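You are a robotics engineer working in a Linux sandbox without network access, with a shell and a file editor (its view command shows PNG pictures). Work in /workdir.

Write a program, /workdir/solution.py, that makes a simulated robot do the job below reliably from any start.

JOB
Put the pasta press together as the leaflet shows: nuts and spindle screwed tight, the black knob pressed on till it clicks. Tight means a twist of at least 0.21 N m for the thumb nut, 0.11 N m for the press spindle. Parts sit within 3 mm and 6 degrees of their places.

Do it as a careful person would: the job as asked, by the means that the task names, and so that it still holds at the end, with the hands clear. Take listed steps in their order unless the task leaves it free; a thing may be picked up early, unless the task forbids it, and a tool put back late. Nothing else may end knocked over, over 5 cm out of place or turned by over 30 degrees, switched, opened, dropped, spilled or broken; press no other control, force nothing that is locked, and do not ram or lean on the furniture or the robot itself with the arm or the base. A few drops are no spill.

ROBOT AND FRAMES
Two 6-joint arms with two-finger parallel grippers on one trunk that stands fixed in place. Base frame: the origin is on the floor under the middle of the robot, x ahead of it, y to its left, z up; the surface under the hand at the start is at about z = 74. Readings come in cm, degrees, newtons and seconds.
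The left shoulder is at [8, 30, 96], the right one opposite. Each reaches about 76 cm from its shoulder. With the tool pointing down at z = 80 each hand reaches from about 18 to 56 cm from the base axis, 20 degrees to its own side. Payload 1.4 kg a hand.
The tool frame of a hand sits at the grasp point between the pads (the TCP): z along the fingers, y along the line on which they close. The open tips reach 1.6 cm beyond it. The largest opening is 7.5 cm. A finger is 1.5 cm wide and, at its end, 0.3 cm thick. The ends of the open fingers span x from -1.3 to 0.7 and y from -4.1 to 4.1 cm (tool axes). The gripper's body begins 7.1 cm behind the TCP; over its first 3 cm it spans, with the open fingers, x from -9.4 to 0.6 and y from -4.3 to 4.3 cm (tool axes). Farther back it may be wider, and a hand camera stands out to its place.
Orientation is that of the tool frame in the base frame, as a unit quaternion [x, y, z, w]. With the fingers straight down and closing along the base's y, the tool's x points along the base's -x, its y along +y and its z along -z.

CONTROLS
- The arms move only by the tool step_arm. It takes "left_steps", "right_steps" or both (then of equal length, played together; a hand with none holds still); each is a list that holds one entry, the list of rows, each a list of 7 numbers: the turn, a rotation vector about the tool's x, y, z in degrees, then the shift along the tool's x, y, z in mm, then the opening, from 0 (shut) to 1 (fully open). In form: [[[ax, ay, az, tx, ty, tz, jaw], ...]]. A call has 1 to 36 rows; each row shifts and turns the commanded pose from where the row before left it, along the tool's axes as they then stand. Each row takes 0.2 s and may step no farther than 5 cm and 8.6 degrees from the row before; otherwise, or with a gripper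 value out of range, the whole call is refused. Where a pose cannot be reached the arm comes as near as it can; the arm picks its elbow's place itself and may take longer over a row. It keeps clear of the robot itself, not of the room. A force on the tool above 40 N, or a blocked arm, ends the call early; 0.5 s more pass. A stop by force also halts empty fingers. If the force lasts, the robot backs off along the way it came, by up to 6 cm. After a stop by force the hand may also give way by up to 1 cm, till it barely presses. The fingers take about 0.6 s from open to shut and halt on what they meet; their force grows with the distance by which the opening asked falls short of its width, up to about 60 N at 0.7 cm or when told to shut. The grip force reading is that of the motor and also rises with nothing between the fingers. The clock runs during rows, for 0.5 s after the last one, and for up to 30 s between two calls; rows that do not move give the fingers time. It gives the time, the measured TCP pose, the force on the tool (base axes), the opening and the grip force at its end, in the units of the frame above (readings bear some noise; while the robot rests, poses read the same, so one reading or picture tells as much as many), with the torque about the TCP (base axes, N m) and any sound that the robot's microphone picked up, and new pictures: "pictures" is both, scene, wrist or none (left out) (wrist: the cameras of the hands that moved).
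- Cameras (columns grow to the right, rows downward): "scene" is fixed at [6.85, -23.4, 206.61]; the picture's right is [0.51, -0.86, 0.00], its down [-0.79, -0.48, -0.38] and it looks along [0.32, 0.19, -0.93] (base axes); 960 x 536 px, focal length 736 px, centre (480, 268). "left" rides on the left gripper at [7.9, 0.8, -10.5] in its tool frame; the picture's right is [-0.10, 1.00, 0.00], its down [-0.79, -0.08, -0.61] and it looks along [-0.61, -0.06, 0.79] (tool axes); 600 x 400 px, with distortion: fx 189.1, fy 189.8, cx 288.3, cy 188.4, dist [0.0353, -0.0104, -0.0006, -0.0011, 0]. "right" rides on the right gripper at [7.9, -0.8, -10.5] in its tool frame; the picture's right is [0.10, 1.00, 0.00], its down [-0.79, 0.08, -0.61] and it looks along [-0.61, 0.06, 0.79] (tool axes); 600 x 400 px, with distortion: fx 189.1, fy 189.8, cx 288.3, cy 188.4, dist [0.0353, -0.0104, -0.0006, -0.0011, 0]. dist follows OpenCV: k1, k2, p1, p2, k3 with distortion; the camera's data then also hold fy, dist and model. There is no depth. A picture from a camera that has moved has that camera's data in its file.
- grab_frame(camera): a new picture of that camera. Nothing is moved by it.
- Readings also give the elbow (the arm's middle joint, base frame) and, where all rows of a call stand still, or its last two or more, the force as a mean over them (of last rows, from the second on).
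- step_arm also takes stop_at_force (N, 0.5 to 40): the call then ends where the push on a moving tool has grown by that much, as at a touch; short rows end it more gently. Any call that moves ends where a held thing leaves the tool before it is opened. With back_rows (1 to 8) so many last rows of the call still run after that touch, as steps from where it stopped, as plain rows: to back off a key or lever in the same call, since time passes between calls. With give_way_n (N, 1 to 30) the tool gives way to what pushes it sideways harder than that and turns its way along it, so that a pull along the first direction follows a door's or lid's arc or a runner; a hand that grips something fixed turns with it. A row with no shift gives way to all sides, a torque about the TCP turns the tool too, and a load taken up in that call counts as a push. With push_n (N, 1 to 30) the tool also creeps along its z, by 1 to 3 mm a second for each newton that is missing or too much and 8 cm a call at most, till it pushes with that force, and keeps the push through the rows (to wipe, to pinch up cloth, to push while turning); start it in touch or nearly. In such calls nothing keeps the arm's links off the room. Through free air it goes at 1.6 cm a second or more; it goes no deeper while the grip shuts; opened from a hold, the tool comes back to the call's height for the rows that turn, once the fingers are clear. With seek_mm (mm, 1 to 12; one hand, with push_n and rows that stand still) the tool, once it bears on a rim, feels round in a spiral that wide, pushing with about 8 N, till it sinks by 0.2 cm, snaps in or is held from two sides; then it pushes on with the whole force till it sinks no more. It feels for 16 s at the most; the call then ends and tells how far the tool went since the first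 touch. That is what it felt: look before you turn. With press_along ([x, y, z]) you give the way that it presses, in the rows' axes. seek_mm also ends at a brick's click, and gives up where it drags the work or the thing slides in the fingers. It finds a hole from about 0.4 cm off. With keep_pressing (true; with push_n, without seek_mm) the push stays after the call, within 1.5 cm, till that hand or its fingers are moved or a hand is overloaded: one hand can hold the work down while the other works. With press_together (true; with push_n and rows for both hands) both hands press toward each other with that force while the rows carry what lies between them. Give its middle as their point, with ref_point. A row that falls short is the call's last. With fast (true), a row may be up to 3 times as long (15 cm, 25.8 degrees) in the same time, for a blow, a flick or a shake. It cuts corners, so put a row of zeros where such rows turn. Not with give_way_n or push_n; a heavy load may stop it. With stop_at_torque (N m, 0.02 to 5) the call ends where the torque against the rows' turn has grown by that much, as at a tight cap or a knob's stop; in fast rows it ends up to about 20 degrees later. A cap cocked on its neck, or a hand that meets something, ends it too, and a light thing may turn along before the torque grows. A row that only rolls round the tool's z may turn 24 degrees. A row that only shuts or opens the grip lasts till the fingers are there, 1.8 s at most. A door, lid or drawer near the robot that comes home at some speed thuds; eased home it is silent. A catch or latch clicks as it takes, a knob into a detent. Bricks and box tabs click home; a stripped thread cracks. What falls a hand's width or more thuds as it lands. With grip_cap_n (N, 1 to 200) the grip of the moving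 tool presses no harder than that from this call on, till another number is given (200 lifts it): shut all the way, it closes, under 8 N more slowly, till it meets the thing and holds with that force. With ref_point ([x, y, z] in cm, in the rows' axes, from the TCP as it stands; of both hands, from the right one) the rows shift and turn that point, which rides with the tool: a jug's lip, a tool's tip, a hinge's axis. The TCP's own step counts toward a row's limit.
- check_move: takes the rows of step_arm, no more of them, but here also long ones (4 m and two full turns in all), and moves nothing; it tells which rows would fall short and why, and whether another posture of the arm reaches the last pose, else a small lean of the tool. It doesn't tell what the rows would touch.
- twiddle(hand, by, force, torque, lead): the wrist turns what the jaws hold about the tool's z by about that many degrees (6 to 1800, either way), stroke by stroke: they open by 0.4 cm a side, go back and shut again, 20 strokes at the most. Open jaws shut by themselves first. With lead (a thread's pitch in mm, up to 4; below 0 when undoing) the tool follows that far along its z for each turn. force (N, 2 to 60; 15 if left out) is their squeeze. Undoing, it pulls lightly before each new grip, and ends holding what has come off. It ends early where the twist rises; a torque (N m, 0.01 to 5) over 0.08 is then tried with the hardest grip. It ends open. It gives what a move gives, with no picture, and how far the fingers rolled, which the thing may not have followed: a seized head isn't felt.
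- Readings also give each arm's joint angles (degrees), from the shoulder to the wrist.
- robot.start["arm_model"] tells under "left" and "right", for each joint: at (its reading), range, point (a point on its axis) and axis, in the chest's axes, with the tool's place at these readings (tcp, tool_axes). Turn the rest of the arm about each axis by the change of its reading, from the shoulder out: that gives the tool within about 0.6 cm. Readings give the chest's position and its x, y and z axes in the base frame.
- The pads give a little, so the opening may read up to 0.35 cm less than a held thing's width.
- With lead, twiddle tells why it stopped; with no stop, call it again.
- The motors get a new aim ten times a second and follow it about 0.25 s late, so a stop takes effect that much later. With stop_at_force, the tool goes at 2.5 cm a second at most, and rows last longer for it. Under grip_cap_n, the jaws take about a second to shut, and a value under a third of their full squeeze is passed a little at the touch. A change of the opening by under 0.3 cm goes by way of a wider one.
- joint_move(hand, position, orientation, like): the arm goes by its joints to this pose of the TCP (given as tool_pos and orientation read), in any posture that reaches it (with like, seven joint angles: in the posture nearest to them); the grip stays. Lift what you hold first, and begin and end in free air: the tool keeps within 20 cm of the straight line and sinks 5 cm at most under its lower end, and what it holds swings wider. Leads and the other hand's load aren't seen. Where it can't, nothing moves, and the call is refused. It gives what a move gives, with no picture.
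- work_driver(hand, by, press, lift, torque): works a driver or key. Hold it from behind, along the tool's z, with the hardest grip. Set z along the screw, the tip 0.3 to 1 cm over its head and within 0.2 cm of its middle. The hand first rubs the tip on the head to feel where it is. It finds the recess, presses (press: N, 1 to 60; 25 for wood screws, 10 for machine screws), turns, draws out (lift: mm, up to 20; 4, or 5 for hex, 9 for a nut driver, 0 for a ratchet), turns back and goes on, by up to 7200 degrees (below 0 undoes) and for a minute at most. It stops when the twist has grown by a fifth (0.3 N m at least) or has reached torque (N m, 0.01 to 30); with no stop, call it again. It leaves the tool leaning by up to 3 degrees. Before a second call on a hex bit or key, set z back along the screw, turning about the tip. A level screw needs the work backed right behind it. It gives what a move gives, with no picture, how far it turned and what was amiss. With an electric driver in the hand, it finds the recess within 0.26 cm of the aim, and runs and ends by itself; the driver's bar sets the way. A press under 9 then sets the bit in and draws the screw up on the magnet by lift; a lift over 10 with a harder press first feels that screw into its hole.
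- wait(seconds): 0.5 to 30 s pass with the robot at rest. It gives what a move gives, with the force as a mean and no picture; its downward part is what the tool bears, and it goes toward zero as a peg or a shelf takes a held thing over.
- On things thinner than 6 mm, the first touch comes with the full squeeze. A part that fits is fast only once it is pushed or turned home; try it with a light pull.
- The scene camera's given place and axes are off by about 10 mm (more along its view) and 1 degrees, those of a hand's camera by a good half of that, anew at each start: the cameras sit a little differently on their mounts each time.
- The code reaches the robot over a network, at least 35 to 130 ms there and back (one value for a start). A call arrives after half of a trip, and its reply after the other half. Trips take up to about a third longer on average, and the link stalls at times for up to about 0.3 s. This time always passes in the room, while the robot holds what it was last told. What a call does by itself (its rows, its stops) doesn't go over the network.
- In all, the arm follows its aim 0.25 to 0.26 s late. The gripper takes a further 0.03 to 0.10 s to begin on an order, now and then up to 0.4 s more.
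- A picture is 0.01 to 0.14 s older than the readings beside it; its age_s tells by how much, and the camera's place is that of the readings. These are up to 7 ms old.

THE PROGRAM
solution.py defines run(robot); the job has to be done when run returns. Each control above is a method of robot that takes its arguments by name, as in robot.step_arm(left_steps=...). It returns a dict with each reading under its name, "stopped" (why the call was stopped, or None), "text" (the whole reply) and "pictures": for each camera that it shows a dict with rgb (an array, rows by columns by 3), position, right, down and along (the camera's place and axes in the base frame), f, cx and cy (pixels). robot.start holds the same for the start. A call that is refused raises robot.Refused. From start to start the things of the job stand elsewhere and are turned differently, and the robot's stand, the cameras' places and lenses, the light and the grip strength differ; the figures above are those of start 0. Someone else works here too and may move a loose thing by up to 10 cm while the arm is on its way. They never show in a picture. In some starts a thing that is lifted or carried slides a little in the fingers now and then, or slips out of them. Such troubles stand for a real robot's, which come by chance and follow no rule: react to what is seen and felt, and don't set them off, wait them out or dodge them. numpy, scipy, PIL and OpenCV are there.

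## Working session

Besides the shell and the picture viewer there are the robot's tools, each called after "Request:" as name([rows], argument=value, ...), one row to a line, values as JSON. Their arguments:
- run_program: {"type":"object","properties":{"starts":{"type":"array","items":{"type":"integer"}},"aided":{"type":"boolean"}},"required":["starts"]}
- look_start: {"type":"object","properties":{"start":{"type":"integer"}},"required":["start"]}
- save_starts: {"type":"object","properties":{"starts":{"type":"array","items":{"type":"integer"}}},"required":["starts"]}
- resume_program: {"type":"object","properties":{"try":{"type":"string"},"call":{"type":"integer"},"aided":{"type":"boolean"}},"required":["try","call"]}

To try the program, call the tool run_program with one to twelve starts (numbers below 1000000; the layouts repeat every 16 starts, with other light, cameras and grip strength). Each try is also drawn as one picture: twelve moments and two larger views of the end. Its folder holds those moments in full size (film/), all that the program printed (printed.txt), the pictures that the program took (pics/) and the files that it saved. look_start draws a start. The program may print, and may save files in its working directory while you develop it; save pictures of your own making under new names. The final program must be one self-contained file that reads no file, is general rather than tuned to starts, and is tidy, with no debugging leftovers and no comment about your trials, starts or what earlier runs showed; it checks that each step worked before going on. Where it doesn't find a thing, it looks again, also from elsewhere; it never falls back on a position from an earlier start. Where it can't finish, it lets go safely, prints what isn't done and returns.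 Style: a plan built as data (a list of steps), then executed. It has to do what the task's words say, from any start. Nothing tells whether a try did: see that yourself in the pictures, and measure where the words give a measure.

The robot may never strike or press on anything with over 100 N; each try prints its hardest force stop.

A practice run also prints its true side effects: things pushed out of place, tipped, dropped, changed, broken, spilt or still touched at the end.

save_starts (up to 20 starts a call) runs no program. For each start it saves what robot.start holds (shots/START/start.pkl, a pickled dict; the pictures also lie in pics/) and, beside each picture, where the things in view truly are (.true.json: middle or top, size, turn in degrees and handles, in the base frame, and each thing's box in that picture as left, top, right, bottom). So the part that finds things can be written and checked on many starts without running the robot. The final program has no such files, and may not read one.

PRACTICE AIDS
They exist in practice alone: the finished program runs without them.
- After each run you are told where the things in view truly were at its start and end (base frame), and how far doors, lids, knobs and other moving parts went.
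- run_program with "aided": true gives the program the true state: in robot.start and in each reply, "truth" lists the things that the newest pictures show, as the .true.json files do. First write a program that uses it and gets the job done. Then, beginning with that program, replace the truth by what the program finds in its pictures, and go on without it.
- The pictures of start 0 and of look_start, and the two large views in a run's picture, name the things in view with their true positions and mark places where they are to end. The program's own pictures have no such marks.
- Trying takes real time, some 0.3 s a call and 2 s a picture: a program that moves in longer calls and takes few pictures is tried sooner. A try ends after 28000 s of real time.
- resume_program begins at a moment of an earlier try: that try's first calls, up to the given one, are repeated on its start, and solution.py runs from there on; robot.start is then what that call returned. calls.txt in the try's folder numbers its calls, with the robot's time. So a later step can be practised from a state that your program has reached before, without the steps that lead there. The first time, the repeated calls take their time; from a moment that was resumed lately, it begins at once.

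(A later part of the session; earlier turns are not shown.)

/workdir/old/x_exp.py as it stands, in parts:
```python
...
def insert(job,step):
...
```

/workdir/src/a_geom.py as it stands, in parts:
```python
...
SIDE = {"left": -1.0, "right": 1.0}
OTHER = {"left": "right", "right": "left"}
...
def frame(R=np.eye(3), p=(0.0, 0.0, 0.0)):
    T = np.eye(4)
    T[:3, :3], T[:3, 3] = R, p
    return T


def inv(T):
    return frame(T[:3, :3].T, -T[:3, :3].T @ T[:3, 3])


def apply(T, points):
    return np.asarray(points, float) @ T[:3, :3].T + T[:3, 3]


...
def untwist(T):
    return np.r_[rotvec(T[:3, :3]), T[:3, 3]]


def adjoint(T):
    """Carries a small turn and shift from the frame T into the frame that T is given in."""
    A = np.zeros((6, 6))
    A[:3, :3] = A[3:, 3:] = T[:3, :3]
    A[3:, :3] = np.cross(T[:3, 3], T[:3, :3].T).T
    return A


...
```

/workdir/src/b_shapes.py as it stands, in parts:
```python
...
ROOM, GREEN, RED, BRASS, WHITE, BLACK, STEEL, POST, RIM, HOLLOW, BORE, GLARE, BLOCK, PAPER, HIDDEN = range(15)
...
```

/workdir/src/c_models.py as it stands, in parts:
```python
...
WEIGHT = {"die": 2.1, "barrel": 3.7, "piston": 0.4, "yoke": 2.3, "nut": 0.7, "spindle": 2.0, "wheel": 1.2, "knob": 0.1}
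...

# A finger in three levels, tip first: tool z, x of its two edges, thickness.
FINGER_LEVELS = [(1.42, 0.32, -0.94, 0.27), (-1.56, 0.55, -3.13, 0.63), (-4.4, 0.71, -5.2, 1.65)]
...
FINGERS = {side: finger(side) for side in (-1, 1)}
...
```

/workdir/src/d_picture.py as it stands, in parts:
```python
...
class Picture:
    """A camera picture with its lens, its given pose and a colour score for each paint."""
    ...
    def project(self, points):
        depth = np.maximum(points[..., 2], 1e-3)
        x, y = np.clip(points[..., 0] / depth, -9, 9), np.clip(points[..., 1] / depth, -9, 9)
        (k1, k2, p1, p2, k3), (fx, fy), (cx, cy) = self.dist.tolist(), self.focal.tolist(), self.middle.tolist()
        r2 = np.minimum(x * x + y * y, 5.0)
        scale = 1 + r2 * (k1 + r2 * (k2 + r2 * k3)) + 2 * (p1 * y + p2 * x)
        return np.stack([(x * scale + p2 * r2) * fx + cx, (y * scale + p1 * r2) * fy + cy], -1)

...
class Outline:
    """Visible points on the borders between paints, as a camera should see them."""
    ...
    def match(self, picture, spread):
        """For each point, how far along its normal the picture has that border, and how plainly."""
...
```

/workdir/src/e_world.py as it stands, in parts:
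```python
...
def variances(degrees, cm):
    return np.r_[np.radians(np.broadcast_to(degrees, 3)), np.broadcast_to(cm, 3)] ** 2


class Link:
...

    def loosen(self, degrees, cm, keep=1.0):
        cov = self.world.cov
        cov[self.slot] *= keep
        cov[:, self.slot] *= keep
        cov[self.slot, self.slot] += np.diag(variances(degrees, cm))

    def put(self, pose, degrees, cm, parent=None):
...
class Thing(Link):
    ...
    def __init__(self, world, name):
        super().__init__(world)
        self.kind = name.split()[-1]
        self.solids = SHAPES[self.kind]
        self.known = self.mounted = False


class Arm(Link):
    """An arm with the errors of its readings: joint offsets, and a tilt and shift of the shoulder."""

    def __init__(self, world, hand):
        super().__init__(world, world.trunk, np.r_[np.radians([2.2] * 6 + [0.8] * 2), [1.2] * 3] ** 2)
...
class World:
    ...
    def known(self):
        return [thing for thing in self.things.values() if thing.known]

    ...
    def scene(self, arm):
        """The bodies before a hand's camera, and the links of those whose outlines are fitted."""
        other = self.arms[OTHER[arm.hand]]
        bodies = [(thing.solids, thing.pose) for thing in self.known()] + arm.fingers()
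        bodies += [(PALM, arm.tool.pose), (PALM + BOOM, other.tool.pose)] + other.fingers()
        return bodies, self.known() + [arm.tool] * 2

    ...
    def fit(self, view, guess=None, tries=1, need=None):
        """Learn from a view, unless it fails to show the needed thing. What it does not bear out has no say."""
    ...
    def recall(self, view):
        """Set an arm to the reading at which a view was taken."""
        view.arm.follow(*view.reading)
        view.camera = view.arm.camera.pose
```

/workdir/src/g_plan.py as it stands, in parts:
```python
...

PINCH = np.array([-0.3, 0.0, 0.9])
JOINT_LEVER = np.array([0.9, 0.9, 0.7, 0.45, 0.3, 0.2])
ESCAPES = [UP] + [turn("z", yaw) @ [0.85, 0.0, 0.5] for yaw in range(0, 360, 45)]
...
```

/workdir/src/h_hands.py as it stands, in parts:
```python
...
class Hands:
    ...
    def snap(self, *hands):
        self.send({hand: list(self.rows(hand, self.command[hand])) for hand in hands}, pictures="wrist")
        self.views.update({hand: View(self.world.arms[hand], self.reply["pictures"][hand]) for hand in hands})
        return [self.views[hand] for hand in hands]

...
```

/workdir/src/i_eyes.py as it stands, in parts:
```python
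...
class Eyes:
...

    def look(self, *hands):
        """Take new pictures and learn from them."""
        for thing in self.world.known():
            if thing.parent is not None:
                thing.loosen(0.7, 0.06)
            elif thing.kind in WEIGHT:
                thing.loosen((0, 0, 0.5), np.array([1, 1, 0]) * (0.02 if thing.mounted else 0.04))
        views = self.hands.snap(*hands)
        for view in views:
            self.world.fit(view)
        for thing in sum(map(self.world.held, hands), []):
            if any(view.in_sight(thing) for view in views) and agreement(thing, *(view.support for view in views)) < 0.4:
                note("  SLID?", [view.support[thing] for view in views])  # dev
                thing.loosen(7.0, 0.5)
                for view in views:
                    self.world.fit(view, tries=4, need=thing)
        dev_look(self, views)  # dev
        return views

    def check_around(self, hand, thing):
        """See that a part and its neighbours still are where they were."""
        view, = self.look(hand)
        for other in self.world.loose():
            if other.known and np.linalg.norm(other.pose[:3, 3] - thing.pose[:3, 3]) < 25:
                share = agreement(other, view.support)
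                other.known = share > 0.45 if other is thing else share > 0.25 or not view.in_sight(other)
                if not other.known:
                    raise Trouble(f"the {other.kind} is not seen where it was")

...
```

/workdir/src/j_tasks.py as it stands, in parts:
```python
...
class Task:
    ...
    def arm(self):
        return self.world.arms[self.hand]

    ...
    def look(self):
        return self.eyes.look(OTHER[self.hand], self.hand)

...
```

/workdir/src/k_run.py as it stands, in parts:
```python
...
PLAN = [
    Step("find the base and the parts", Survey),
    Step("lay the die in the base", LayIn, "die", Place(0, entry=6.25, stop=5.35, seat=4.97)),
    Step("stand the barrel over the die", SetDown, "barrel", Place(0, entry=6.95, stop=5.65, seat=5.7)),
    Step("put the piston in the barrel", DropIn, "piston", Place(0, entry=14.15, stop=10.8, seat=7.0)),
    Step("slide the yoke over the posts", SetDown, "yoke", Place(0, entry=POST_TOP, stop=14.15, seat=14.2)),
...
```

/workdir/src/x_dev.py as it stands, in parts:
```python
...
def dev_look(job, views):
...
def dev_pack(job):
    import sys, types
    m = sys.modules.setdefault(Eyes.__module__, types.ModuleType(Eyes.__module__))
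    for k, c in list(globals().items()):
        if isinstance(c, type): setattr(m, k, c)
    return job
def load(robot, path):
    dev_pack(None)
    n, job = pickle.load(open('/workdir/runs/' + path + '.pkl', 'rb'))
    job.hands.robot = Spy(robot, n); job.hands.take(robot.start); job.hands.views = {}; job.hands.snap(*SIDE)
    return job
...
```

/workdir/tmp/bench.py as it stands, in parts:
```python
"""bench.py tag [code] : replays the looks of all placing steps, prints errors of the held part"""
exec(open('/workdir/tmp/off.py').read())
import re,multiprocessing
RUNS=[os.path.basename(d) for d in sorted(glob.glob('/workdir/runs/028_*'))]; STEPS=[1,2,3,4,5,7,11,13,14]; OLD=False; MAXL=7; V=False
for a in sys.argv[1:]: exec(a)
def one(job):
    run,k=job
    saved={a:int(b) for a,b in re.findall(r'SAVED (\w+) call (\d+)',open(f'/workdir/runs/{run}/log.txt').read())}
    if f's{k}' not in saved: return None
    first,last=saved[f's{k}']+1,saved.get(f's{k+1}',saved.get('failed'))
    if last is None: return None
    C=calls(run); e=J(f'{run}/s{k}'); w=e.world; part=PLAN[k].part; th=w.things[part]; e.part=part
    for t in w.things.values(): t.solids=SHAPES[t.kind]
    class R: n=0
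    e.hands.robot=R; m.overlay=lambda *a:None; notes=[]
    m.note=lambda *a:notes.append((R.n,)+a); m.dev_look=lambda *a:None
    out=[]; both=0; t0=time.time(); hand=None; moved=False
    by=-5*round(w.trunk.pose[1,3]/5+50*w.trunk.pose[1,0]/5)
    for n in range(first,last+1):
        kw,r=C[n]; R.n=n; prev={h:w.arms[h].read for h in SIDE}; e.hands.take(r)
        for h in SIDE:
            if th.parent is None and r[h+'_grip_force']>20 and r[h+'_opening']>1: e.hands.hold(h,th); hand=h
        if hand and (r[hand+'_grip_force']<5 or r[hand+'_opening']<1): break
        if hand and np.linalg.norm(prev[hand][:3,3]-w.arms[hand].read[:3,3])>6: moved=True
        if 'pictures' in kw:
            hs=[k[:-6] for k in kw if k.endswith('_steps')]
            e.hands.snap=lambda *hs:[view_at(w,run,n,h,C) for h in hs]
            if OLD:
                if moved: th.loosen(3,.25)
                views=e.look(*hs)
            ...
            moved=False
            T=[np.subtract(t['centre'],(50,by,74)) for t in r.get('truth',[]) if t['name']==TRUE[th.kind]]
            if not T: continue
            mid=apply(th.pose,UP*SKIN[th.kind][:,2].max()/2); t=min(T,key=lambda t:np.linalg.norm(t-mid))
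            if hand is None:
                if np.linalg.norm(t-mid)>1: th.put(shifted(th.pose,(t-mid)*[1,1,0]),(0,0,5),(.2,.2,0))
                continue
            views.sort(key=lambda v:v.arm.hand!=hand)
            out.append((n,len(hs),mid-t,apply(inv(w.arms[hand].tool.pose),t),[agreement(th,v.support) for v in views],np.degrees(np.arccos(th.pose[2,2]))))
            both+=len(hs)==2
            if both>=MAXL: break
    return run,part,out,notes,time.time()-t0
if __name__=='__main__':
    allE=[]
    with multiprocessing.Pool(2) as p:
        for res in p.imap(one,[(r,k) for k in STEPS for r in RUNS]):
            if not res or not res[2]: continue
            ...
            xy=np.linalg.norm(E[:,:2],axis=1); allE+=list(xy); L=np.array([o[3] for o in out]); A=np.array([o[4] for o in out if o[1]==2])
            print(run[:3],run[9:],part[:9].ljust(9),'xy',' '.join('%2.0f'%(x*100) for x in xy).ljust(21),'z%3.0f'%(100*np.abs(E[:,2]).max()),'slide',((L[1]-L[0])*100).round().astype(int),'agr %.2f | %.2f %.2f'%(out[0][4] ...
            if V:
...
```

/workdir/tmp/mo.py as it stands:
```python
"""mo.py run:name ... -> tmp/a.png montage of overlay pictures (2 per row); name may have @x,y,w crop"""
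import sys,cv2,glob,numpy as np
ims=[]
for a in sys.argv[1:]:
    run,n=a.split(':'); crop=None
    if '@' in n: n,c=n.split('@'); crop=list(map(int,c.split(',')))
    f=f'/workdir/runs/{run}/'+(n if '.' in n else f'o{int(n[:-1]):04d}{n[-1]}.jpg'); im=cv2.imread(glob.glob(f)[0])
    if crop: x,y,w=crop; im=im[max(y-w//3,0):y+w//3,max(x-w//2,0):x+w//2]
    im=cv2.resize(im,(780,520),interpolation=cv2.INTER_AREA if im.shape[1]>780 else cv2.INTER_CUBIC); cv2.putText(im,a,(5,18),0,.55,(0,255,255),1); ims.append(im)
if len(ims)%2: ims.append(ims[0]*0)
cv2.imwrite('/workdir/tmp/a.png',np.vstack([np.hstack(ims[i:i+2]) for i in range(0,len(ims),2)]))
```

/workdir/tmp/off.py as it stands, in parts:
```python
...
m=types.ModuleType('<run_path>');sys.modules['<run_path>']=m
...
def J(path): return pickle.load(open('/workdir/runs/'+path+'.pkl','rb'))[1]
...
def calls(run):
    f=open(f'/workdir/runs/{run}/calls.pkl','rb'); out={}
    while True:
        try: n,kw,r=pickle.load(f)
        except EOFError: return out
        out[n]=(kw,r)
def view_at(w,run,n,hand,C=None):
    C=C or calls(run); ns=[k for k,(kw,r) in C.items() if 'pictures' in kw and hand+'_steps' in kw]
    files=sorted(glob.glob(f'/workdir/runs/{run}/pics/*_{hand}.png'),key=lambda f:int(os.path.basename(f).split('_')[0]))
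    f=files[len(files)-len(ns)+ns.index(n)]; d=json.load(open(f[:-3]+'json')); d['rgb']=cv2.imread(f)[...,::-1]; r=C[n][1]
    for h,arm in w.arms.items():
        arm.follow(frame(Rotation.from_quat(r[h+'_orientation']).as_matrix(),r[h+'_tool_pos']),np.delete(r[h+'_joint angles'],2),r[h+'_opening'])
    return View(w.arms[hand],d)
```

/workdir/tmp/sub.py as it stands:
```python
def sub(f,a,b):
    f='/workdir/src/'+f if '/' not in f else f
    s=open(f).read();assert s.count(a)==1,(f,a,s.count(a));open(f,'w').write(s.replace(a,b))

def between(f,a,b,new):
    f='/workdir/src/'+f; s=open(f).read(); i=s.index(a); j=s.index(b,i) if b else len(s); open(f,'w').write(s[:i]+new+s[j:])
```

```bash
cd /workdir && cat > tmp/slide.py <<'E'
exec(open('/workdir/tmp/off.py').read())
import re
for run in sys.argv[1:]:
    C=calls(run)
    for hand in SIDE:
        ns=[k for k,(kw,r) in C.items() if 'pictures' in kw and hand+'_steps' in kw]
        files=sorted(glob.glob(f'/workdir/runs/{run}/pics/*_{hand}.png'),key=lambda f:int(os.path.basename(f).split('_')[0]))[-len(ns):]
        prev=None; out=[]
        for n in sorted(C):
            r=C[n][1]
            if r[hand+'_grip_force']<20:
                if out: print(run,hand,*out)
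                prev=None; out=[]; continue
            if n not in ns: continue
            d=json.load(open(files[ns.index(n)][:-3]+'json')); d['rgb']=cv2.imread(files[ns.index(n)])[...,::-1]; p=Picture(d)
            read=frame(Rotation.from_quat(r[hand+'_orientation']).as_matrix(),r[hand+'_tool_pos'])
            c=p.project(apply(inv(p.given)@read,PINCH+[0,0,.7])); op=r[hand+'_opening']; h=int(op*7+8); x,y=c.astype(int)
            sc=[p.score[k][y-h:y+h,x-h:x+h] for k in (RED,BRASS,WHITE)]
            if prev is None: k=int(np.argmax([s[h//2:-h//2,h//2:-h//2].mean() for s in sc])); out=[f'op{op} k{k} #{n}']
            s=np.ascontiguousarray(sc[k])
            if prev is not None:
                M=np.eye(2,3,dtype=np.float32)
                try: cv2.findTransformECC(cv2.GaussianBlur(prev,(0,0),1.5),cv2.GaussianBlur(s,(0,0),1.5),M,cv2.MOTION_TRANSLATION); out.append('%.1f'%M[1,2])
                except cv2.error: out.append('?')
            prev=s
E
export OMP_NUM_THREADS=1; python tmp/slide.py 028_start40 028_start32 028_start33 028_start43 028_start46 027_start0 027_start1 027_start10 027_start13 | cut -c1-150 | grep -v "#[0-9]*$"
```

```text
028_start40 left op4.29 k1 #23 0.5 -0.1 -0.0 2.2 0.4
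028_start40 left op5.56 k2 #78 2.2 3.2 -0.2 3.2 0.8
028_start40 left op2.08 k2 #112 1.3 -0.6 0.2 -0.7 -3.6
028_start40 left op2.86 k1 #210 2.4 0.3 0.2 -8.3 0.0 -0.2 -0.0 0.2 -0.2 4.0 -0.1 -0.4 0.3 0.2 -0.8 0.2 0.3 0.3 -0.1 -0.6 0.3 0.2 -1.2 -0.2 -0.0 0.3 0.
028_start40 left op2.05 k2 #1024 3.3 0.3 -0.0 -0.9
028_start40 right op3.54 k2 #176 -1.2 0.4 -0.6 0.3 -1.7
028_start40 right op2.86 k1 #553 0.7 -0.4 0.0 -0.4 -0.1
028_start40 right op2.73 k2 #768 ? -0.7 0.3 0.1 0.9 3.4
028_start40 right op2.81 k0 #970 0.4 -0.2 0.0 0.1 -0.9 -0.2 0.2 0.1 -0.1 -0.0 0.1 -0.1 -0.0
028_start32 left op4.3 k1 #23 0.3 -0.1 0.0 1.3 2.2
028_start32 left op5.52 k2 #63 0.2 0.3 0.1 -0.9 1.1
028_start32 left op2.04 k2 #98 0.3 0.8 0.1 0.2 ?
028_start32 left op2.88 k1 #159 0.0 0.1 -0.0 -0.0 -0.9
028_start32 left op2.08 k2 #811 0.9 0.1 0.8 0.8
028_start32 right op3.56 k0 #128 0.4 1.0 0.0 -0.0 -0.1
028_start32 right op2.7 k1 #336 -0.2 0.1 -0.1 -0.0 -0.0
028_start32 right op2.72 k2 #562 ? -0.3 0.4 1.1 0.8 1.1
028_start32 right op2.8 k0 #756 0.1 0.1 -0.0 0.2 -1.3 -0.1 -0.1 0.1 -0.1 -0.0 0.0 0.1 -0.1
028_start33 left op4.37 k1 #23 -0.3 -0.9 -0.1 2.8 -0.3 2.7
028_start33 left op5.43 k2 #62 -1.1 2.7 0.1 3.6 0.7
028_start33 left op2.04 k2 #94 2.0 1.0 -1.0 0.2 ?
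028_start33 left op2.88 k1 #163 0.8 0.4 0.6 -0.2
028_start33 left op2.07 k1 #835 ? 4.9 3.3
028_start33 right op3.56 k2 #128 -3.7 0.4 -1.4 0.7 ? 1.4 16.7
028_start33 right op2.88 k1 #325 0.1 -0.3 0.0 -0.4 -0.2
028_start33 right op2.72 k2 #596 ? 1.5 -0.9 1.9 -0.6
028_start33 right op2.86 k0 #776 0.0 0.0 0.2 1.0 -1.0 -0.3 -0.1 0.0 0.0 0.0 -0.0 0.1 -0.3 0.2 0.0
028_start43 left op4.3 k1 #23 0.9 -1.0 1.0 1.5 1.0
028_start43 left op5.56 k2 #76 -0.3 2.4 -0.3 0.9 0.6
028_start43 left op2.06 k2 #109 -2.2 0.3 0.3 0.2 -0.3
028_start43 left op2.71 k1 #176 -0.1 0.1 0.0 -0.2 -0.1
028_start43 left op2.06 k0 #815 ? -1.1 -1.0 0.7 4.1
028_start43 right op3.55 k2 #144 2.2 1.6 -0.8 1.1 3.0
028_start43 right op2.9 k1 #338 -0.6 0.4 0.1 -0.1 0.2
028_start43 right op2.73 k2 #577 ? 2.9 -2.8 2.6 5.0
028_start43 right op2.86 k0 #757 1.6 -1.0 0.0 0.1 -2.5 0.8 -0.0 0.2 -1.2 0.0 0.8 -1.0 -0.0 -0.0
028_start46 left op4.32 k1 #23 1.0 0.2 -0.0 2.5 0.8
028_start46 left op5.56 k2 #83 0.2 2.6 -1.0 2.4 1.4
028_start46 left op2.05 k2 #118 -1.9 0.1 -0.0 -0.1 0.2 ?
028_start46 left op2.7 k1 #187 -0.1 0.0 0.1 -0.4 -0.2
028_start46 left op2.08 k0 #821 ? 0.4 0.4 7.6
028_start46 right op3.56 k0 #153 0.2 -0.1 0.1 -0.9 1.5 -1.1
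028_start46 right op2.68 k1 #352 -0.9 0.1 0.1 0.0 -0.9 0.8
028_start46 right op2.73 k2 #589 0.7 -0.8 0.2 0.2 1.0
028_start46 right op2.5 k0 #780 -0.1 -1.0 1.0 0.2 -0.4 -0.2 -1.2 -0.1 -0.1
027_start0 left op4.28 k1 #23 -0.5 0.4 -0.0 3.9 -0.3
027_start0 left op5.53 k2 #58 -0.1 1.6 0.6 0.3
027_start0 left op2.04 k2 #89 -1.4 1.7 0.1 6.3
027_start1 left op4.34 k1 #23 0.9 -0.2 -0.9 -0.1 3.9 0.2 -3.1 0.0 -1.1 4.7 2.3
027_start1 left op5.42 k2 #72 1.7 1.8 0.9 2.1 1.2
027_start1 left op2.05 k2 #109 2.1 0.2 0.8 0.2 -0.0 -0.7 -0.7 1.1 0.0 0.3 ? 7.5
027_start10 left op4.36 k2 #23 2.4 -0.0 -0.7 2.1 -0.1 -0.4 1.4 -0.7 1.4 1.0 0.1 1.3 -0.0 0.5 0.9 -1.1
027_start10 left op5.48 k2 #84 2.0 0.7 0.2 0.5
027_start10 left op2.05 k2 #115 0.2 -0.1 -0.0 0.0 -0.0 -1.7
027_start13 left op4.32 k1 #31 0.6 -0.7 0.7 -1.0 3.8 0.3
027_start13 left op5.53 k2 #67 0.8 1.6 -0.3 0.1 3.2 0.7
027_start13 left op2.06 k2 #145 -5.0 0.3 -0.1 0.2 0.4
```

```bash
cd /workdir && python - <<'E'
import sys; sys.path.insert(0,'tmp')
from sub import sub, between
sub('e_world.py','''    def loosen(self, degrees, cm, keep=1.0):
        cov = self.world.cov
        cov[self.slot] *= keep
        cov[:, self.slot] *= keep
        cov[self.slot, self.slot] += np.diag(variances(degrees, cm))
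''','''    def loosen(self, degrees, cm, keep=1.0, about=np.eye(4)):
        cov = self.world.cov
        cov[self.slot] *= keep
        cov[:, self.slot] *= keep
        cov[self.slot, self.slot] += adjoint(about) * variances(degrees, cm) @ adjoint(about).T
''')
sub('e_world.py','''        self.known = self.mounted = False

''','''        self.known = self.mounted = False

    def loosen_in_hand(self, degrees, cm):
        """Between the pads a part slides along them and swivels about their line, and does little else."""
        self.loosen(degrees * np.array([0.3, 1, 0.3]), cm * np.array([1, 0.3, 1]), about=inv(self.local) @ frame(p=PINCH))

''')
sub('g_plan.py','PINCH = np.array([-0.3, 0.0, 0.9])\n','')
sub('c_models.py','''# A finger in three levels''','''PINCH = np.array([-0.3, 0.0, 0.9])
# A finger in three levels''')
between('i_eyes.py','    def look(self','    def check_around','''    def look(self, *hands):
        """Take new pictures and learn from them."""
        for thing in self.world.known():
            if thing.parent is not None:
                thing.loosen_in_hand(1.2, 0.06)
            elif thing.kind in WEIGHT:
                thing.loosen((0, 0, 0.5), np.array([1, 1, 0]) * (0.02 if thing.mounted else 0.04))
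        views = self.hands.snap(*hands)
        for view in views:
            self.world.fit(view)
        dev_look(self, views)  # dev
        return views

''')
sub('j_tasks.py','self.eyes.look(OTHER[self.hand], self.hand)','self.eyes.look(self.hand, OTHER[self.hand])')
E
python build.py src/x_dev.py src/x_run.py
sed -i "s/apply(inv(w.arms\[hand\].tool.pose),t),/apply(th.local,UP*GRIPS[th.kind].height),/; s/((L\[1\]-L\[0\])/((L[min(3,len(L)-1)]-L[0])/" tmp/bench.py
export OMP_NUM_THREADS=1; python tmp/bench.py MAXL=4 2>&1 | tee tmp/bench_1.txt | cut -c5-90
```

```text
32 die       xy  5  7  6  5           z 10 slide [ 2 -2  2] agr 0.87 | 0.72 0.84 3s
33 die       xy  6  5  9  8           z  3 slide [  8   1 -13] agr 0.74 | 0.93 0.76 4s
34 die       xy  6  5  8  5           z  4 slide [  7   2 -14] agr 0.83 | 0.92 0.73 3s
36 die       xy  6  4  4  3           z  5 slide [0 1 2] agr 0.82 | 0.86 0.62 3s
38 die       xy  8  5  4  2           z  6 slide [ 15  -5 -14] agr 0.61 | 0.89 0.74 4s
39 die       xy  4  3  1  3           z  6 slide [ 4  6 -7] agr 0.49 | 0.72 0.57 3s
40 die       xy 11  3  9  1           z  9 slide [ 11  -2 -29] agr 0.49 | 0.89 0.70 4s
41 die       xy  5  6  4  2           z  6 slide [ 7 -2 -5] agr 0.81 | 0.80 0.77 3s
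42 die       xy  7  3  4  8           z  7 slide [  7  -1 -17] agr 0.91 | 0.90 0.61 4s
43 die       xy  0 10  7  2           z  7 slide [  9   3 -16] agr 0.53 | 0.89 0.78 4s
45 die       xy  8  8  6  8           z 11 slide [ 8 -3 -4] agr 0.47 | 0.75 0.81 7s
46 die       xy  6  3  3  7           z  7 slide [  8   1 -16] agr 0.89 | 0.87 0.80 5s
32 barrel    xy  6  4  3  5           z  4 slide [0 1 4] agr 0.86 | 0.81 0.91 4s
33 barrel    xy  5  5  6  3           z  3 slide [-2  0 12] agr 0.80 | 0.84 0.90 2s
40 barrel    xy 10 13 10  5           z 10 slide [-4 -1 11] agr 0.86 | 0.84 0.92 3s
42 barrel    xy  5  7  5  8           z  4 slide [-4 -1 12] agr 0.89 | 0.83 0.86 3s
43 barrel    xy  4  5  5  6           z  5 slide [-1  1  5] agr 0.89 | 0.82 0.89 2s
46 barrel    xy  1  6  4  3           z  4 slide [-1  1  5] agr 0.82 | 0.81 0.88 2s
32 piston    xy 10  5  4  9           z 10 slide [ 14   2 -28] agr 0.99 | 0.83 0.66 2s
33 piston    xy 12  9 11  5           z 10 slide [ 12   0 -24] agr 0.99 | 0.88 0.66 3s
40 piston    xy 12  8 12  3           z  3 slide [ 10   1 -22] agr 0.98 | 0.87 0.74 3s
42 piston    xy  8  1  7  5           z  9 slide [ 12   3 -27] agr 0.96 | 0.57 0.79 3s
43 piston    xy 33  7  1  4           z  7 slide [ 14   2 -27] agr 0.94 | 0.97 0.35 3s
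46 piston    xy  7  4  7  8           z  5 slide [ 6 -1 -7] agr 0.99 | 0.50 0.47 3s
32 yoke      xy  7  6  5  3           z  7 slide [ 1 -1 -7] agr 0.85 | 0.64 0.75 3s
33 yoke      xy  6  3  0  2           z  6 slide [ 0 -2 -6] agr 0.71 | 0.70 0.86 3s
42 yoke      xy  7  8  1  3           z 16 slide [21 10 27] agr 0.49 | 0.56 0.58 4s
43 yoke      xy  6  6  6  6           z  7 slide [-1 -1  0] agr 0.69 | 0.65 0.80 3s
46 yoke      xy 11  5  2  4           z  7 slide [0 1 1] agr 0.87 | 0.85 0.84 2s
32 left nut  xy  7  4  2  2           z 11 slide [-6  0  7] agr 0.78 | 0.81 0.70 3s
33 left nut  xy  2  6  1  1           z 11 slide [ 4  1 -4] agr 1.00 | 0.96 0.54 3s
40 left nut  xy  1  4  5  4           z  9 slide [0 0 0] agr 0.76 | 0.92 0.30 3s
42 left nut  xy  5  4  5  4           z 12 slide [ 3  0 -8] agr 0.71 | 0.86 0.72 3s
43 left nut  xy  6  4  7  4           z  8 slide [-5 -1  9] agr 0.93 | 0.94 0.83 4s
46 left nut  xy  7  0  4  1           z 11 slide [ 7 -1 -9] agr 0.98 | 0.96 0.71 2s
32 right nut xy  3  5  5  2           z  8 slide [ 2 -1  0] agr 0.95 | 0.94 0.66 3s
33 right nut xy  9  4  3  4           z  8 slide [ 1  0 -1] agr 0.99 | 0.98 0.78 3s
42 right nut xy  5  2  5  2           z  7 slide [-2  1 -2] agr 0.62 | 0.67 0.83 3s
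43 right nut xy  9  4  6  2           z  3 slide [ 0 -2  6] agr 0.85 | 0.94 0.68 3s
46 right nut xy  3  7  2  1           z  4 slide [ 2  0 -2] agr 0.98 | 0.98 0.91 4s
32 spindle   xy  5  5  6  3           z  8 slide [-4  0  4] agr 0.87 | 0.94 0.67 2s
33 spindle   xy  7  6  3  6           z  8 slide [-4  0  3] agr 0.88 | 0.88 0.74 2s
40 spindle   xy  1  3  9  6           z  8 slide [-5  0  8] agr 0.88 | 0.94 0.76 3s
42 spindle   xy 28 27  4  3           z 21 slide [-10   1  13] agr 0.85 | 0.86 0.48 2s
43 spindle   xy  6  6  5  5           z  8 slide [-7  1 13] agr 0.84 | 0.91 0.78 3s
46 spindle   xy  2  5  6  1           z  7 slide [ 1  0 -2] agr 0.86 | 0.93 0.67 3s
32 wheel     xy  3 10  2  6           z  7 slide [ 1  0 -1] agr 0.90 | 0.90 0.90 4s
33 wheel     xy  6  5  9  1           z  8 slide [0 0 2] agr 0.93 | 0.83 0.84 4s
40 wheel     xy  4  6  0  4           z  4 slide [ 1  0 -1] agr 0.87 | 0.88 0.90 4s
42 wheel     xy  9  6 11  8           z 11 slide [ 3  0 -1] agr 0.84 | 0.76 0.85 4s
43 wheel     xy  3  3  3  3           z  4 slide [ 1  0 -2] agr 0.90 | 0.90 0.87 3s
46 wheel     xy  3  2  3  8           z  6 slide [ 1  1 -1] agr 0.95 | 0.91 0.80 3s
32 knob      xy  3  0  7  5           z  4 slide [-1  0  1] agr 1.00 | 0.97 1.00 4s
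33 knob      xy  1  3  6              z  8 slide [-6 -1 11] agr 0.91 | 1.00 0.96 4s
40 knob      xy  2  2  1  4           z  1 slide [  6   1 -18] agr 0.85 | 0.93 0.93 3s
42 knob      xy  5  4  2  6           z  4 slide [ 5 -1 -8] agr 0.97 | 0.97 0.94 3s
43 knob      xy  2  6  4  6           z  5 slide [ 3 -1 -2] agr 0.97 | 0.93 0.87 3s
46 knob      xy  4  1  4  4           z  5 slide [ 3 -1  0] agr 1.00 | 0.88 0.79 3s
0.06459927622820878 >0.2: 0.012987012987012988 >0.3: 0.004329004329004329
```

```bash
cd /workdir && python - <<'E'
s=open('tmp/bench.py').read()
s=s.replace("            moved=False\n            T=","            moved=False\n            if V:\n                for v in views: OV(w,v,f'/workdir/runs/b/o{n:04d}{v.arm.hand[0]}',3)\n            T=").replace("def one(job):","OV=overlay; os.makedirs('/workdir/runs/b',exist_ok=True); JOBS=None\nfor a in sys.argv[1:]: exec(a)\ndef one(job):").replace("[(r,k) for k in STEPS for r in RUNS]","[('028_start%s'%r if type(r)==int else r,k) for r,k in JOBS] if JOBS else [(r,k) for k in STEPS for r in RUNS]")
open('tmp/bench.py','w').write(s)
E
export OMP_NUM_THREADS=1; python tmp/bench.py MAXL=3 V=1 'JOBS=[(40,5),(43,3),(42,11),(46,3)]' | cut -c1-170
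```

```text
028 40 left nut  xy  1  4  5              z  9 slide [0 0 0] agr 0.76 | 0.92 0.30 3s
     210 1 [ 0.03  0.08 -0.01] [ 0.02 -0.01  1.03] [np.float64(0.7647058823529411)] 0.9840462657785204
     214 2 [-0.01 -0.01  0.09] [ 0.04 -0.    0.99] [np.float64(0.9027777777777778), np.float64(0.17391304347826086)] 0.5113707117480204
     216 2 [-0.03  0.02 -0.02] [ 0.02 -0.    1.03] [np.float64(0.9305555555555556), np.float64(0.43333333333333335)] 13.793962676579662
     220 2 [-0.   -0.05 -0.02] [ 0.02 -0.    1.03] [np.float64(0.9558823529411765), np.float64(0.4642857142857143)] 18.524118349631234
028 43 piston    xy 33  7  1              z  7 slide [ 14   2 -27] agr 0.94 | 0.97 0.35 3s
     109 1 [ 0.09  0.05 -0.05] [-0.44 -0.04  0.84] [np.float64(0.9438202247191011)] 1.457500833032515
     113 2 [ 0.33 -0.04 -0.07] [-0.41 -0.03  0.85] [np.float64(0.9705882352941176), np.float64(0.23214285714285715)] 1.1370697607642668
     115 2 [ 0.03 -0.06  0.06] [-0.32 -0.02  0.64] [np.float64(0.975609756097561), np.float64(0.4642857142857143)] 1.24983607809341
     118 2 [0.01 0.01 0.01] [-0.3  -0.01  0.58] [np.float64(0.9777777777777777), np.float64(0.5769230769230769)] 1.0697335433728363
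028 42 spindle   xy 28 27  4              z 21 slide [-10   1  13] agr 0.85 | 0.86 0.48 2s
     584 1 [-0.1  -0.04 -0.  ] [-0.06  0.    0.94] [np.float64(0.8503937007874016)] 2.7851109592063272
     588 2 [ 0.25  0.11 -0.19] [-0.23  0.01  1.14] [np.float64(0.8492063492063492), np.float64(0.4307692307692308)] 1.7540785599048065
     592 2 [ 0.25  0.1  -0.21] [-0.26  0.01  1.16] [np.float64(0.8677685950413223), np.float64(0.5254237288135594)] 1.1710573901695978
     598 2 [ 0.03  0.03 -0.07] [-0.17  0.01  1.07] [np.float64(0.7787610619469026), np.float64(0.7413793103448276)] 0.7668128273342479
028 46 piston    xy  7  4  7              z  5 slide [ 6 -1 -7] agr 0.99 | 0.50 0.47 2s
     118 1 [-0.09  0.07  0.08] [-0.29 -0.01  0.78] [np.float64(0.989010989010989)] 2.4132037558920434
     122 2 [ 0.06 -0.03  0.05] [-0.24 -0.02  0.75] [np.float64(0.4777777777777778), np.float64(0.5)] 1.121044817185339
     125 2 [-0.01  0.04 -0.01] [-0.22 -0.02  0.71] [np.float64(0.5319148936170213), np.float64(0.43636363636363634)] 2.147752431896387
     129 2 [ 0.07 -0.03  0.02] [-0.22 -0.02  0.71] [np.float64(0.5154639175257731), np.float64(0.4807692307692308)] 1.6818921595288763
rms 0.15264654876650788 >0.2: 0.25 >0.3: 0.08333333333333333
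```

```bash
cd /workdir && python tmp/mo.py b:214r b:113r b:588l b:125r b:125l b:598l
```

```text
(no output)
```

View /workdir/tmp/a.png

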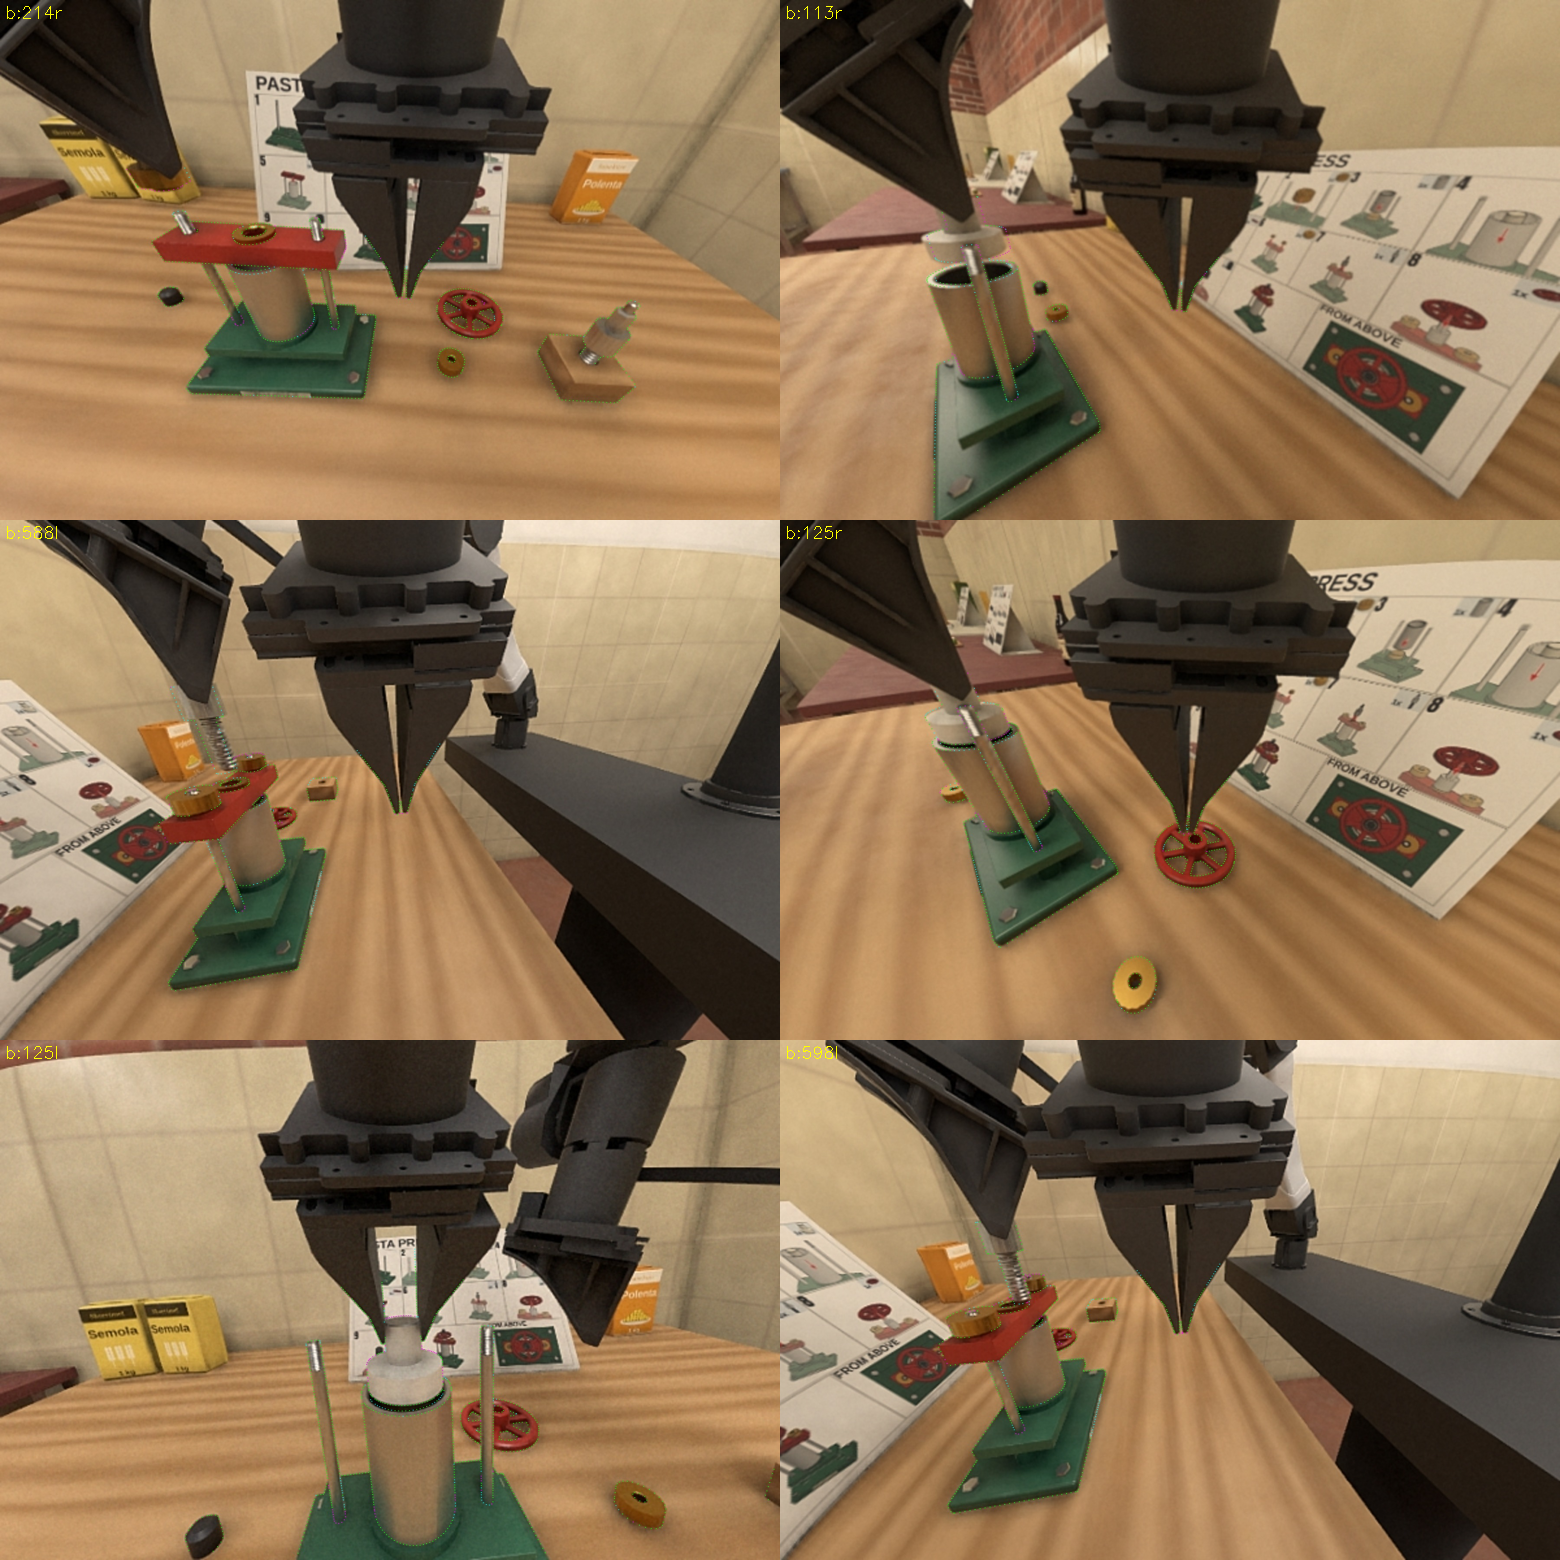

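```bash
cd /workdir && cat > tmp/resid.py <<'E'
# residuals by model edge: first (lifted) own view at the in-hand pose found after the side views
exec(open('/workdir/tmp/bench.py').read().split("if __name__")[0].replace("            moved=False\n            if V","            moved=False\n            if hand: VS.append(views)\n            if V").replace("    return run,part,out","    return w,th,hand\n    return run,part,out"))
from collections import defaultdict
for k in STEPS:
    acc=defaultdict(list); fin=defaultdict(list)
    for run in RUNS:
        VS=[]; res=one((run,k))
        if not res or len(VS)<4: continue
        w,th,hand=res; v=VS[0][0]
        sv=[x for x in VS[-1] if x.arm.hand!=hand][0]
        b,l=w.scene(sv.arm); o=Outline(sv.picture,sv.arm.camera.pose,b,[len(b)-2,len(b)-1]); off,q=o.match(sv.picture,np.full(len(o.body),1.5))
        for p,s,f,qq in zip(o.local,o.seen,off,q):
            if qq>.15: fin[('near' if p[0]>0.2 else 'far' if p[2]<1.41 else 'tip',int(round(p[2])))].append(f*np.linalg.norm(s)/189*s[2]/np.linalg.norm(s))
        w.recall(v); b,l=w.scene(v.arm); o=Outline(v.picture,v.arm.camera.pose,b,[l.index(th)]); off,q=o.match(v.picture,np.full(len(o.body),.8))
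        for p,s,f,qq,nn in zip(o.local,o.seen,off,q,o.normal):
            r=round(float(np.hypot(*p[:2])),2); rim=np.abs(th.solids[0].profile[:,1]-p[2]).min()<1e-6
            if qq>.15: acc[(r,round(float(p[2]),2) if rim else -1,'side' if abs(nn[0])>.7 else 'up' if nn[1]>0 else 'down')].append(f*np.linalg.norm(s)/189)
    print(PLAN[k].part)
    for a in (acc,fin):
        print('  ',*['%s n%d %.2f;'%(key,len(x),np.median(x)) for key,x in sorted(a.items()) if len(x)>8])
E
export OMP_NUM_THREADS=1; (python tmp/resid.py MAXL=3 'STEPS=[1,3]' > tmp/r1.txt 2>&1 &  python tmp/resid.py MAXL=3 'STEPS=[2,5,7,11,14]' > tmp/r2.txt 2>&1; wait); cat tmp/r1.txt tmp/r2.txt
```

```text
die
   (2.15, 0.0, 'down') n316 0.02; (2.15, 0.0, 'side') n10 0.02; (2.3, -1, 'side') n143 -0.02; (2.3, 0.15, 'down') n20 0.01; (2.3, 0.15, 'side') n33 -0.03; (2.3, 1.82, 'up') n254 0.03;
   ('far', -4) n15 0.33; ('far', -3) n25 0.40; ('far', -2) n32 0.29; ('far', -1) n28 0.21; ('near', -4) n37 -0.24; ('near', -3) n40 -0.21; ('near', -2) n48 -0.18; ('near', -1) n44 -0.13; ('near', 0) n51 -0.07; ('near', 1) n29 -0.01; ('tip', 1) n9 -0.01;
piston
   (1.1, -1, 'side') n32 0.01; (1.1, 4.17, 'up') n33 0.03; (2.29, -1, 'side') n103 0.02; (2.29, 0.0, 'down') n159 -0.03; (2.29, 0.0, 'side') n57 -0.01; (2.29, 1.6, 'side') n47 -0.03; (2.29, 1.6, 'up') n88 -0.08;
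   ('far', -1) n26 0.32; ('far', 0) n30 0.13; ('far', 1) n17 -0.04; ('near', -4) n14 -0.30; ('near', -3) n24 -0.27; ('near', -2) n25 -0.21; ('near', -1) n30 -0.15; ('near', 0) n31 -0.08; ('near', 1) n24 -0.01; ('tip', 1) n22 -0.02;
barrel
   (2.79, -1, 'side') n520 -0.01; (2.79, 0.0, 'down') n169 0.01; (2.79, 0.0, 'side') n82 -0.01; (2.79, 8.45, 'up') n159 0.02;
   ('far', -1) n16 0.28; ('far', 1) n14 -0.04; ('near', -4) n9 -0.31; ('near', -3) n27 -0.25; ('near', -2) n25 -0.19; ('near', -1) n17 -0.13; ('near', 0) n17 0.25; ('near', 1) n14 0.02; ('tip', 1) n11 0.08;
left nut
   (0.42, 1.6, 'side') n9 -0.03; (0.42, 1.6, 'up') n54 -0.05; (0.9, 0.0, 'down') n18 0.02; (1.48, -1, 'side') n21 0.03; (1.48, 0.3, 'down') n96 -0.03; (1.48, 0.3, 'side') n33 -0.01; (1.48, 1.6, 'up') n73 0.00;
   ('far', -1) n20 0.33; ('far', 0) n28 0.21; ('far', 1) n42 0.03; ('near', -4) n16 -0.28; ('near', -3) n22 -0.27; ('near', -2) n25 -0.22; ('near', -1) n25 -0.16; ('near', 0) n24 -0.08; ('near', 1) n21 -0.01; ('tip', 1) n26 0.07;
right nut
   (0.42, 1.6, 'side') n14 -0.03; (0.42, 1.6, 'up') n51 -0.04; (1.48, -1, 'side') n12 0.01; (1.48, 0.3, 'down') n77 -0.04; (1.48, 0.3, 'side') n38 -0.01; (1.48, 1.6, 'side') n11 -0.01; (1.48, 1.6, 'up') n67 -0.01;
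   ('far', -1) n19 0.32; ('far', 0) n23 0.18; ('far', 1) n17 -0.01; ('near', -3) n13 -0.30; ('near', -2) n17 -0.30; ('near', -1) n20 -0.20; ('near', 0) n23 -0.08; ('near', 1) n19 -0.05; ('tip', 1) n19 -0.03;
spindle
   (0.4, -1, 'side') n67 -0.03; (0.4, 10.95, 'up') n28 -0.03; (0.49, -1, 'up') n12 0.11; (0.74, -1, 'side') n222 0.04; (0.74, 0.0, 'down') n36 -0.07; (0.74, 0.0, 'side') n35 -0.05; (0.76, -1, 'side') n119 -0.00; (0.76, 9.7, 'side') n9 -0.00; (0.76, 9.7, 'up') n16 0.08; (1.4, -1, 'side') n56 0.01; (1.4, 5.0, 'down') n46 0.03; (1.4, 5.0, 'side') n41 0.01; (1.4, 7.55, 'side') n11 -0.03; (1.4, 7.55, 'up') n40 0.02;
   ('far', -2) n11 0.47; ('far', -1) n21 0.36; ('far', 0) n27 0.17; ('far', 1) n25 -0.00; ('near', -4) n11 -0.30; ('near', -3) n16 -0.26; ('near', -2) n16 -0.22; ('near', -1) n31 -0.19; ('near', 0) n34 -0.13; ('near', 1) n23 -0.06; ('tip', 1) n27 -0.01;
knob
   (0.69, 2.07, 'up') n44 0.00; (1.09, -1, 'side') n29 -0.02; (1.09, 0.0, 'down') n88 -0.01; (1.09, 0.0, 'side') n14 -0.02;
   ('far', -4) n16 -0.11; ('far', -3) n14 -0.14; ('far', -2) n10 -0.23; ('far', -1) n25 0.28; ('far', 0) n29 0.12; ('far', 1) n22 -0.04; ('near', -4) n11 -0.25; ('near', -3) n23 -0.23; ('near', -2) n24 -0.19; ('near', -1) n25 -0.13; ('near', 0) n20 -0.09;
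```

```bash
cd /workdir && cat > tmp/collect.py <<'E'
exec(open('/workdir/tmp/bench.py').read().split("if __name__")[0].replace("            moved=False\n            if V","            moved=False\n            if len(hs)==2 and both==2 or not hand and n%3==0:\n                for v in views: b,l=w.scene(v.arm); VS.append((v.picture.rgb.astype(np.float16),run,n,v.arm.hand,v.arm.camera.pose,b,len(l),hand))\n            if V").replace("    return run,part,out","    return w,th,hand\n    return run,part,out"))
def job(j):
    global VS
    VS=[]; res=one(j)
    return [x[1:] for x in VS]
with multiprocessing.Pool(2) as p: out=sum(p.map(job,[(r,k) for k in STEPS for r in RUNS],1),[])
dev_pack(None); pickle.dump(out,open('/workdir/tmp/fing.pkl','wb')); print(len(out))
for h in SIDE:
    D=[]
    for run in RUNS:
        w=J(run+'/s1').world; d=json.load(open(sorted(glob.glob(f'/workdir/runs/{run}/pics/*_{h}.json'))[3])); C=calls(run)
        n=[k for k,(kw,r) in C.items() if 'pictures' in kw and h+'_steps' in kw][0]; v=view_at(w,run,n,h,C)
        D.append(untwist(w.arms[h].camera.local@inv(inv(w.arms[h].read)@v.picture.given))*[57,57,57,1,1,1])
    print(h,np.mean(D,0),np.std(D,0))
E
export OMP_NUM_THREADS=1; python tmp/collect.py MAXL=3
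```

```text
189
left [-0.58  0.63 -0.45  0.05 -0.03 -0.54] [0.4  0.33 0.3  0.35 0.36 0.43]
right [ 0.63  0.41  0.47 -0.2  -0.17 -0.36] [0.37 0.39 0.28 0.49 0.47 0.39]
```

```bash
cd /workdir && cat > tmp/fview.py <<'E'
exec(open('/workdir/tmp/off.py').read())
D=pickle.load(open('/workdir/tmp/fing.pkl','rb'))
def picture(run,n,hand,_C={}):
    C=_C.get(run) or _C.setdefault(run,{k:(list(kw),) for k,(kw,r) in calls(run).items()}); ns=[k for k,(kw,) in C.items() if 'pictures' in kw and hand+'_steps' in kw]
    files=sorted(glob.glob(f'/workdir/runs/{run}/pics/*_{hand}.png'),key=lambda f:int(os.path.basename(f).split('_')[0]))
    f=files[len(files)-len(ns)+ns.index(n)]; d=json.load(open(f[:-3]+'json')); d['rgb']=cv2.imread(f)[...,::-1]; return Picture(d)
def tile(d,corr=None):
    run,n,h,cam,b,nl,hand=d; p=picture(run,n,h); own=hand in (None,h); idx=[nl-2,nl-1] if own else [len(b)-2,len(b)-1]
    b=list(b)
    for i,s in zip(idx,(-1,1)): b[i]=(m.FINGERS[s],b[i][1] if corr is None else corr(d,i))
    o=Outline(p,cam,b,idx); k=4; c=p.project(apply(inv(cam)@b[idx[0]][1],[-1.5,1,-1.5])).astype(int); c=np.clip(c,65,p.size-65)
    im=cv2.resize(np.clip(p.rgb*1.3,0,255).astype(np.uint8)[...,::-1],None,fx=k,fy=k,interpolation=cv2.INTER_CUBIC).copy()
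    for q in o.pixel: cv2.circle(im,tuple(int(x) for x in ((q+.5)*k-.5)*16),14,(0,255,0),-1,cv2.LINE_AA,4)
    return im[(c[1]-65)*k:(c[1]+65)*k,(c[0]-65)*k:(c[0]+65)*k][::-1,::-1]
if __name__=='__main__':
    S=[d for d in D if d[6] and d[6]!=d[2]]; O=[d for d in D if d[6]==d[2]]
    ims=[tile(d) for d in S[1::9][:7]+O[3::30][:2]]
    cv2.imwrite('a.png',np.vstack([np.hstack(ims[i:i+3]) for i in (0,3,6)]))
E
python tmp/fview.py
```

```text
(no output)
```

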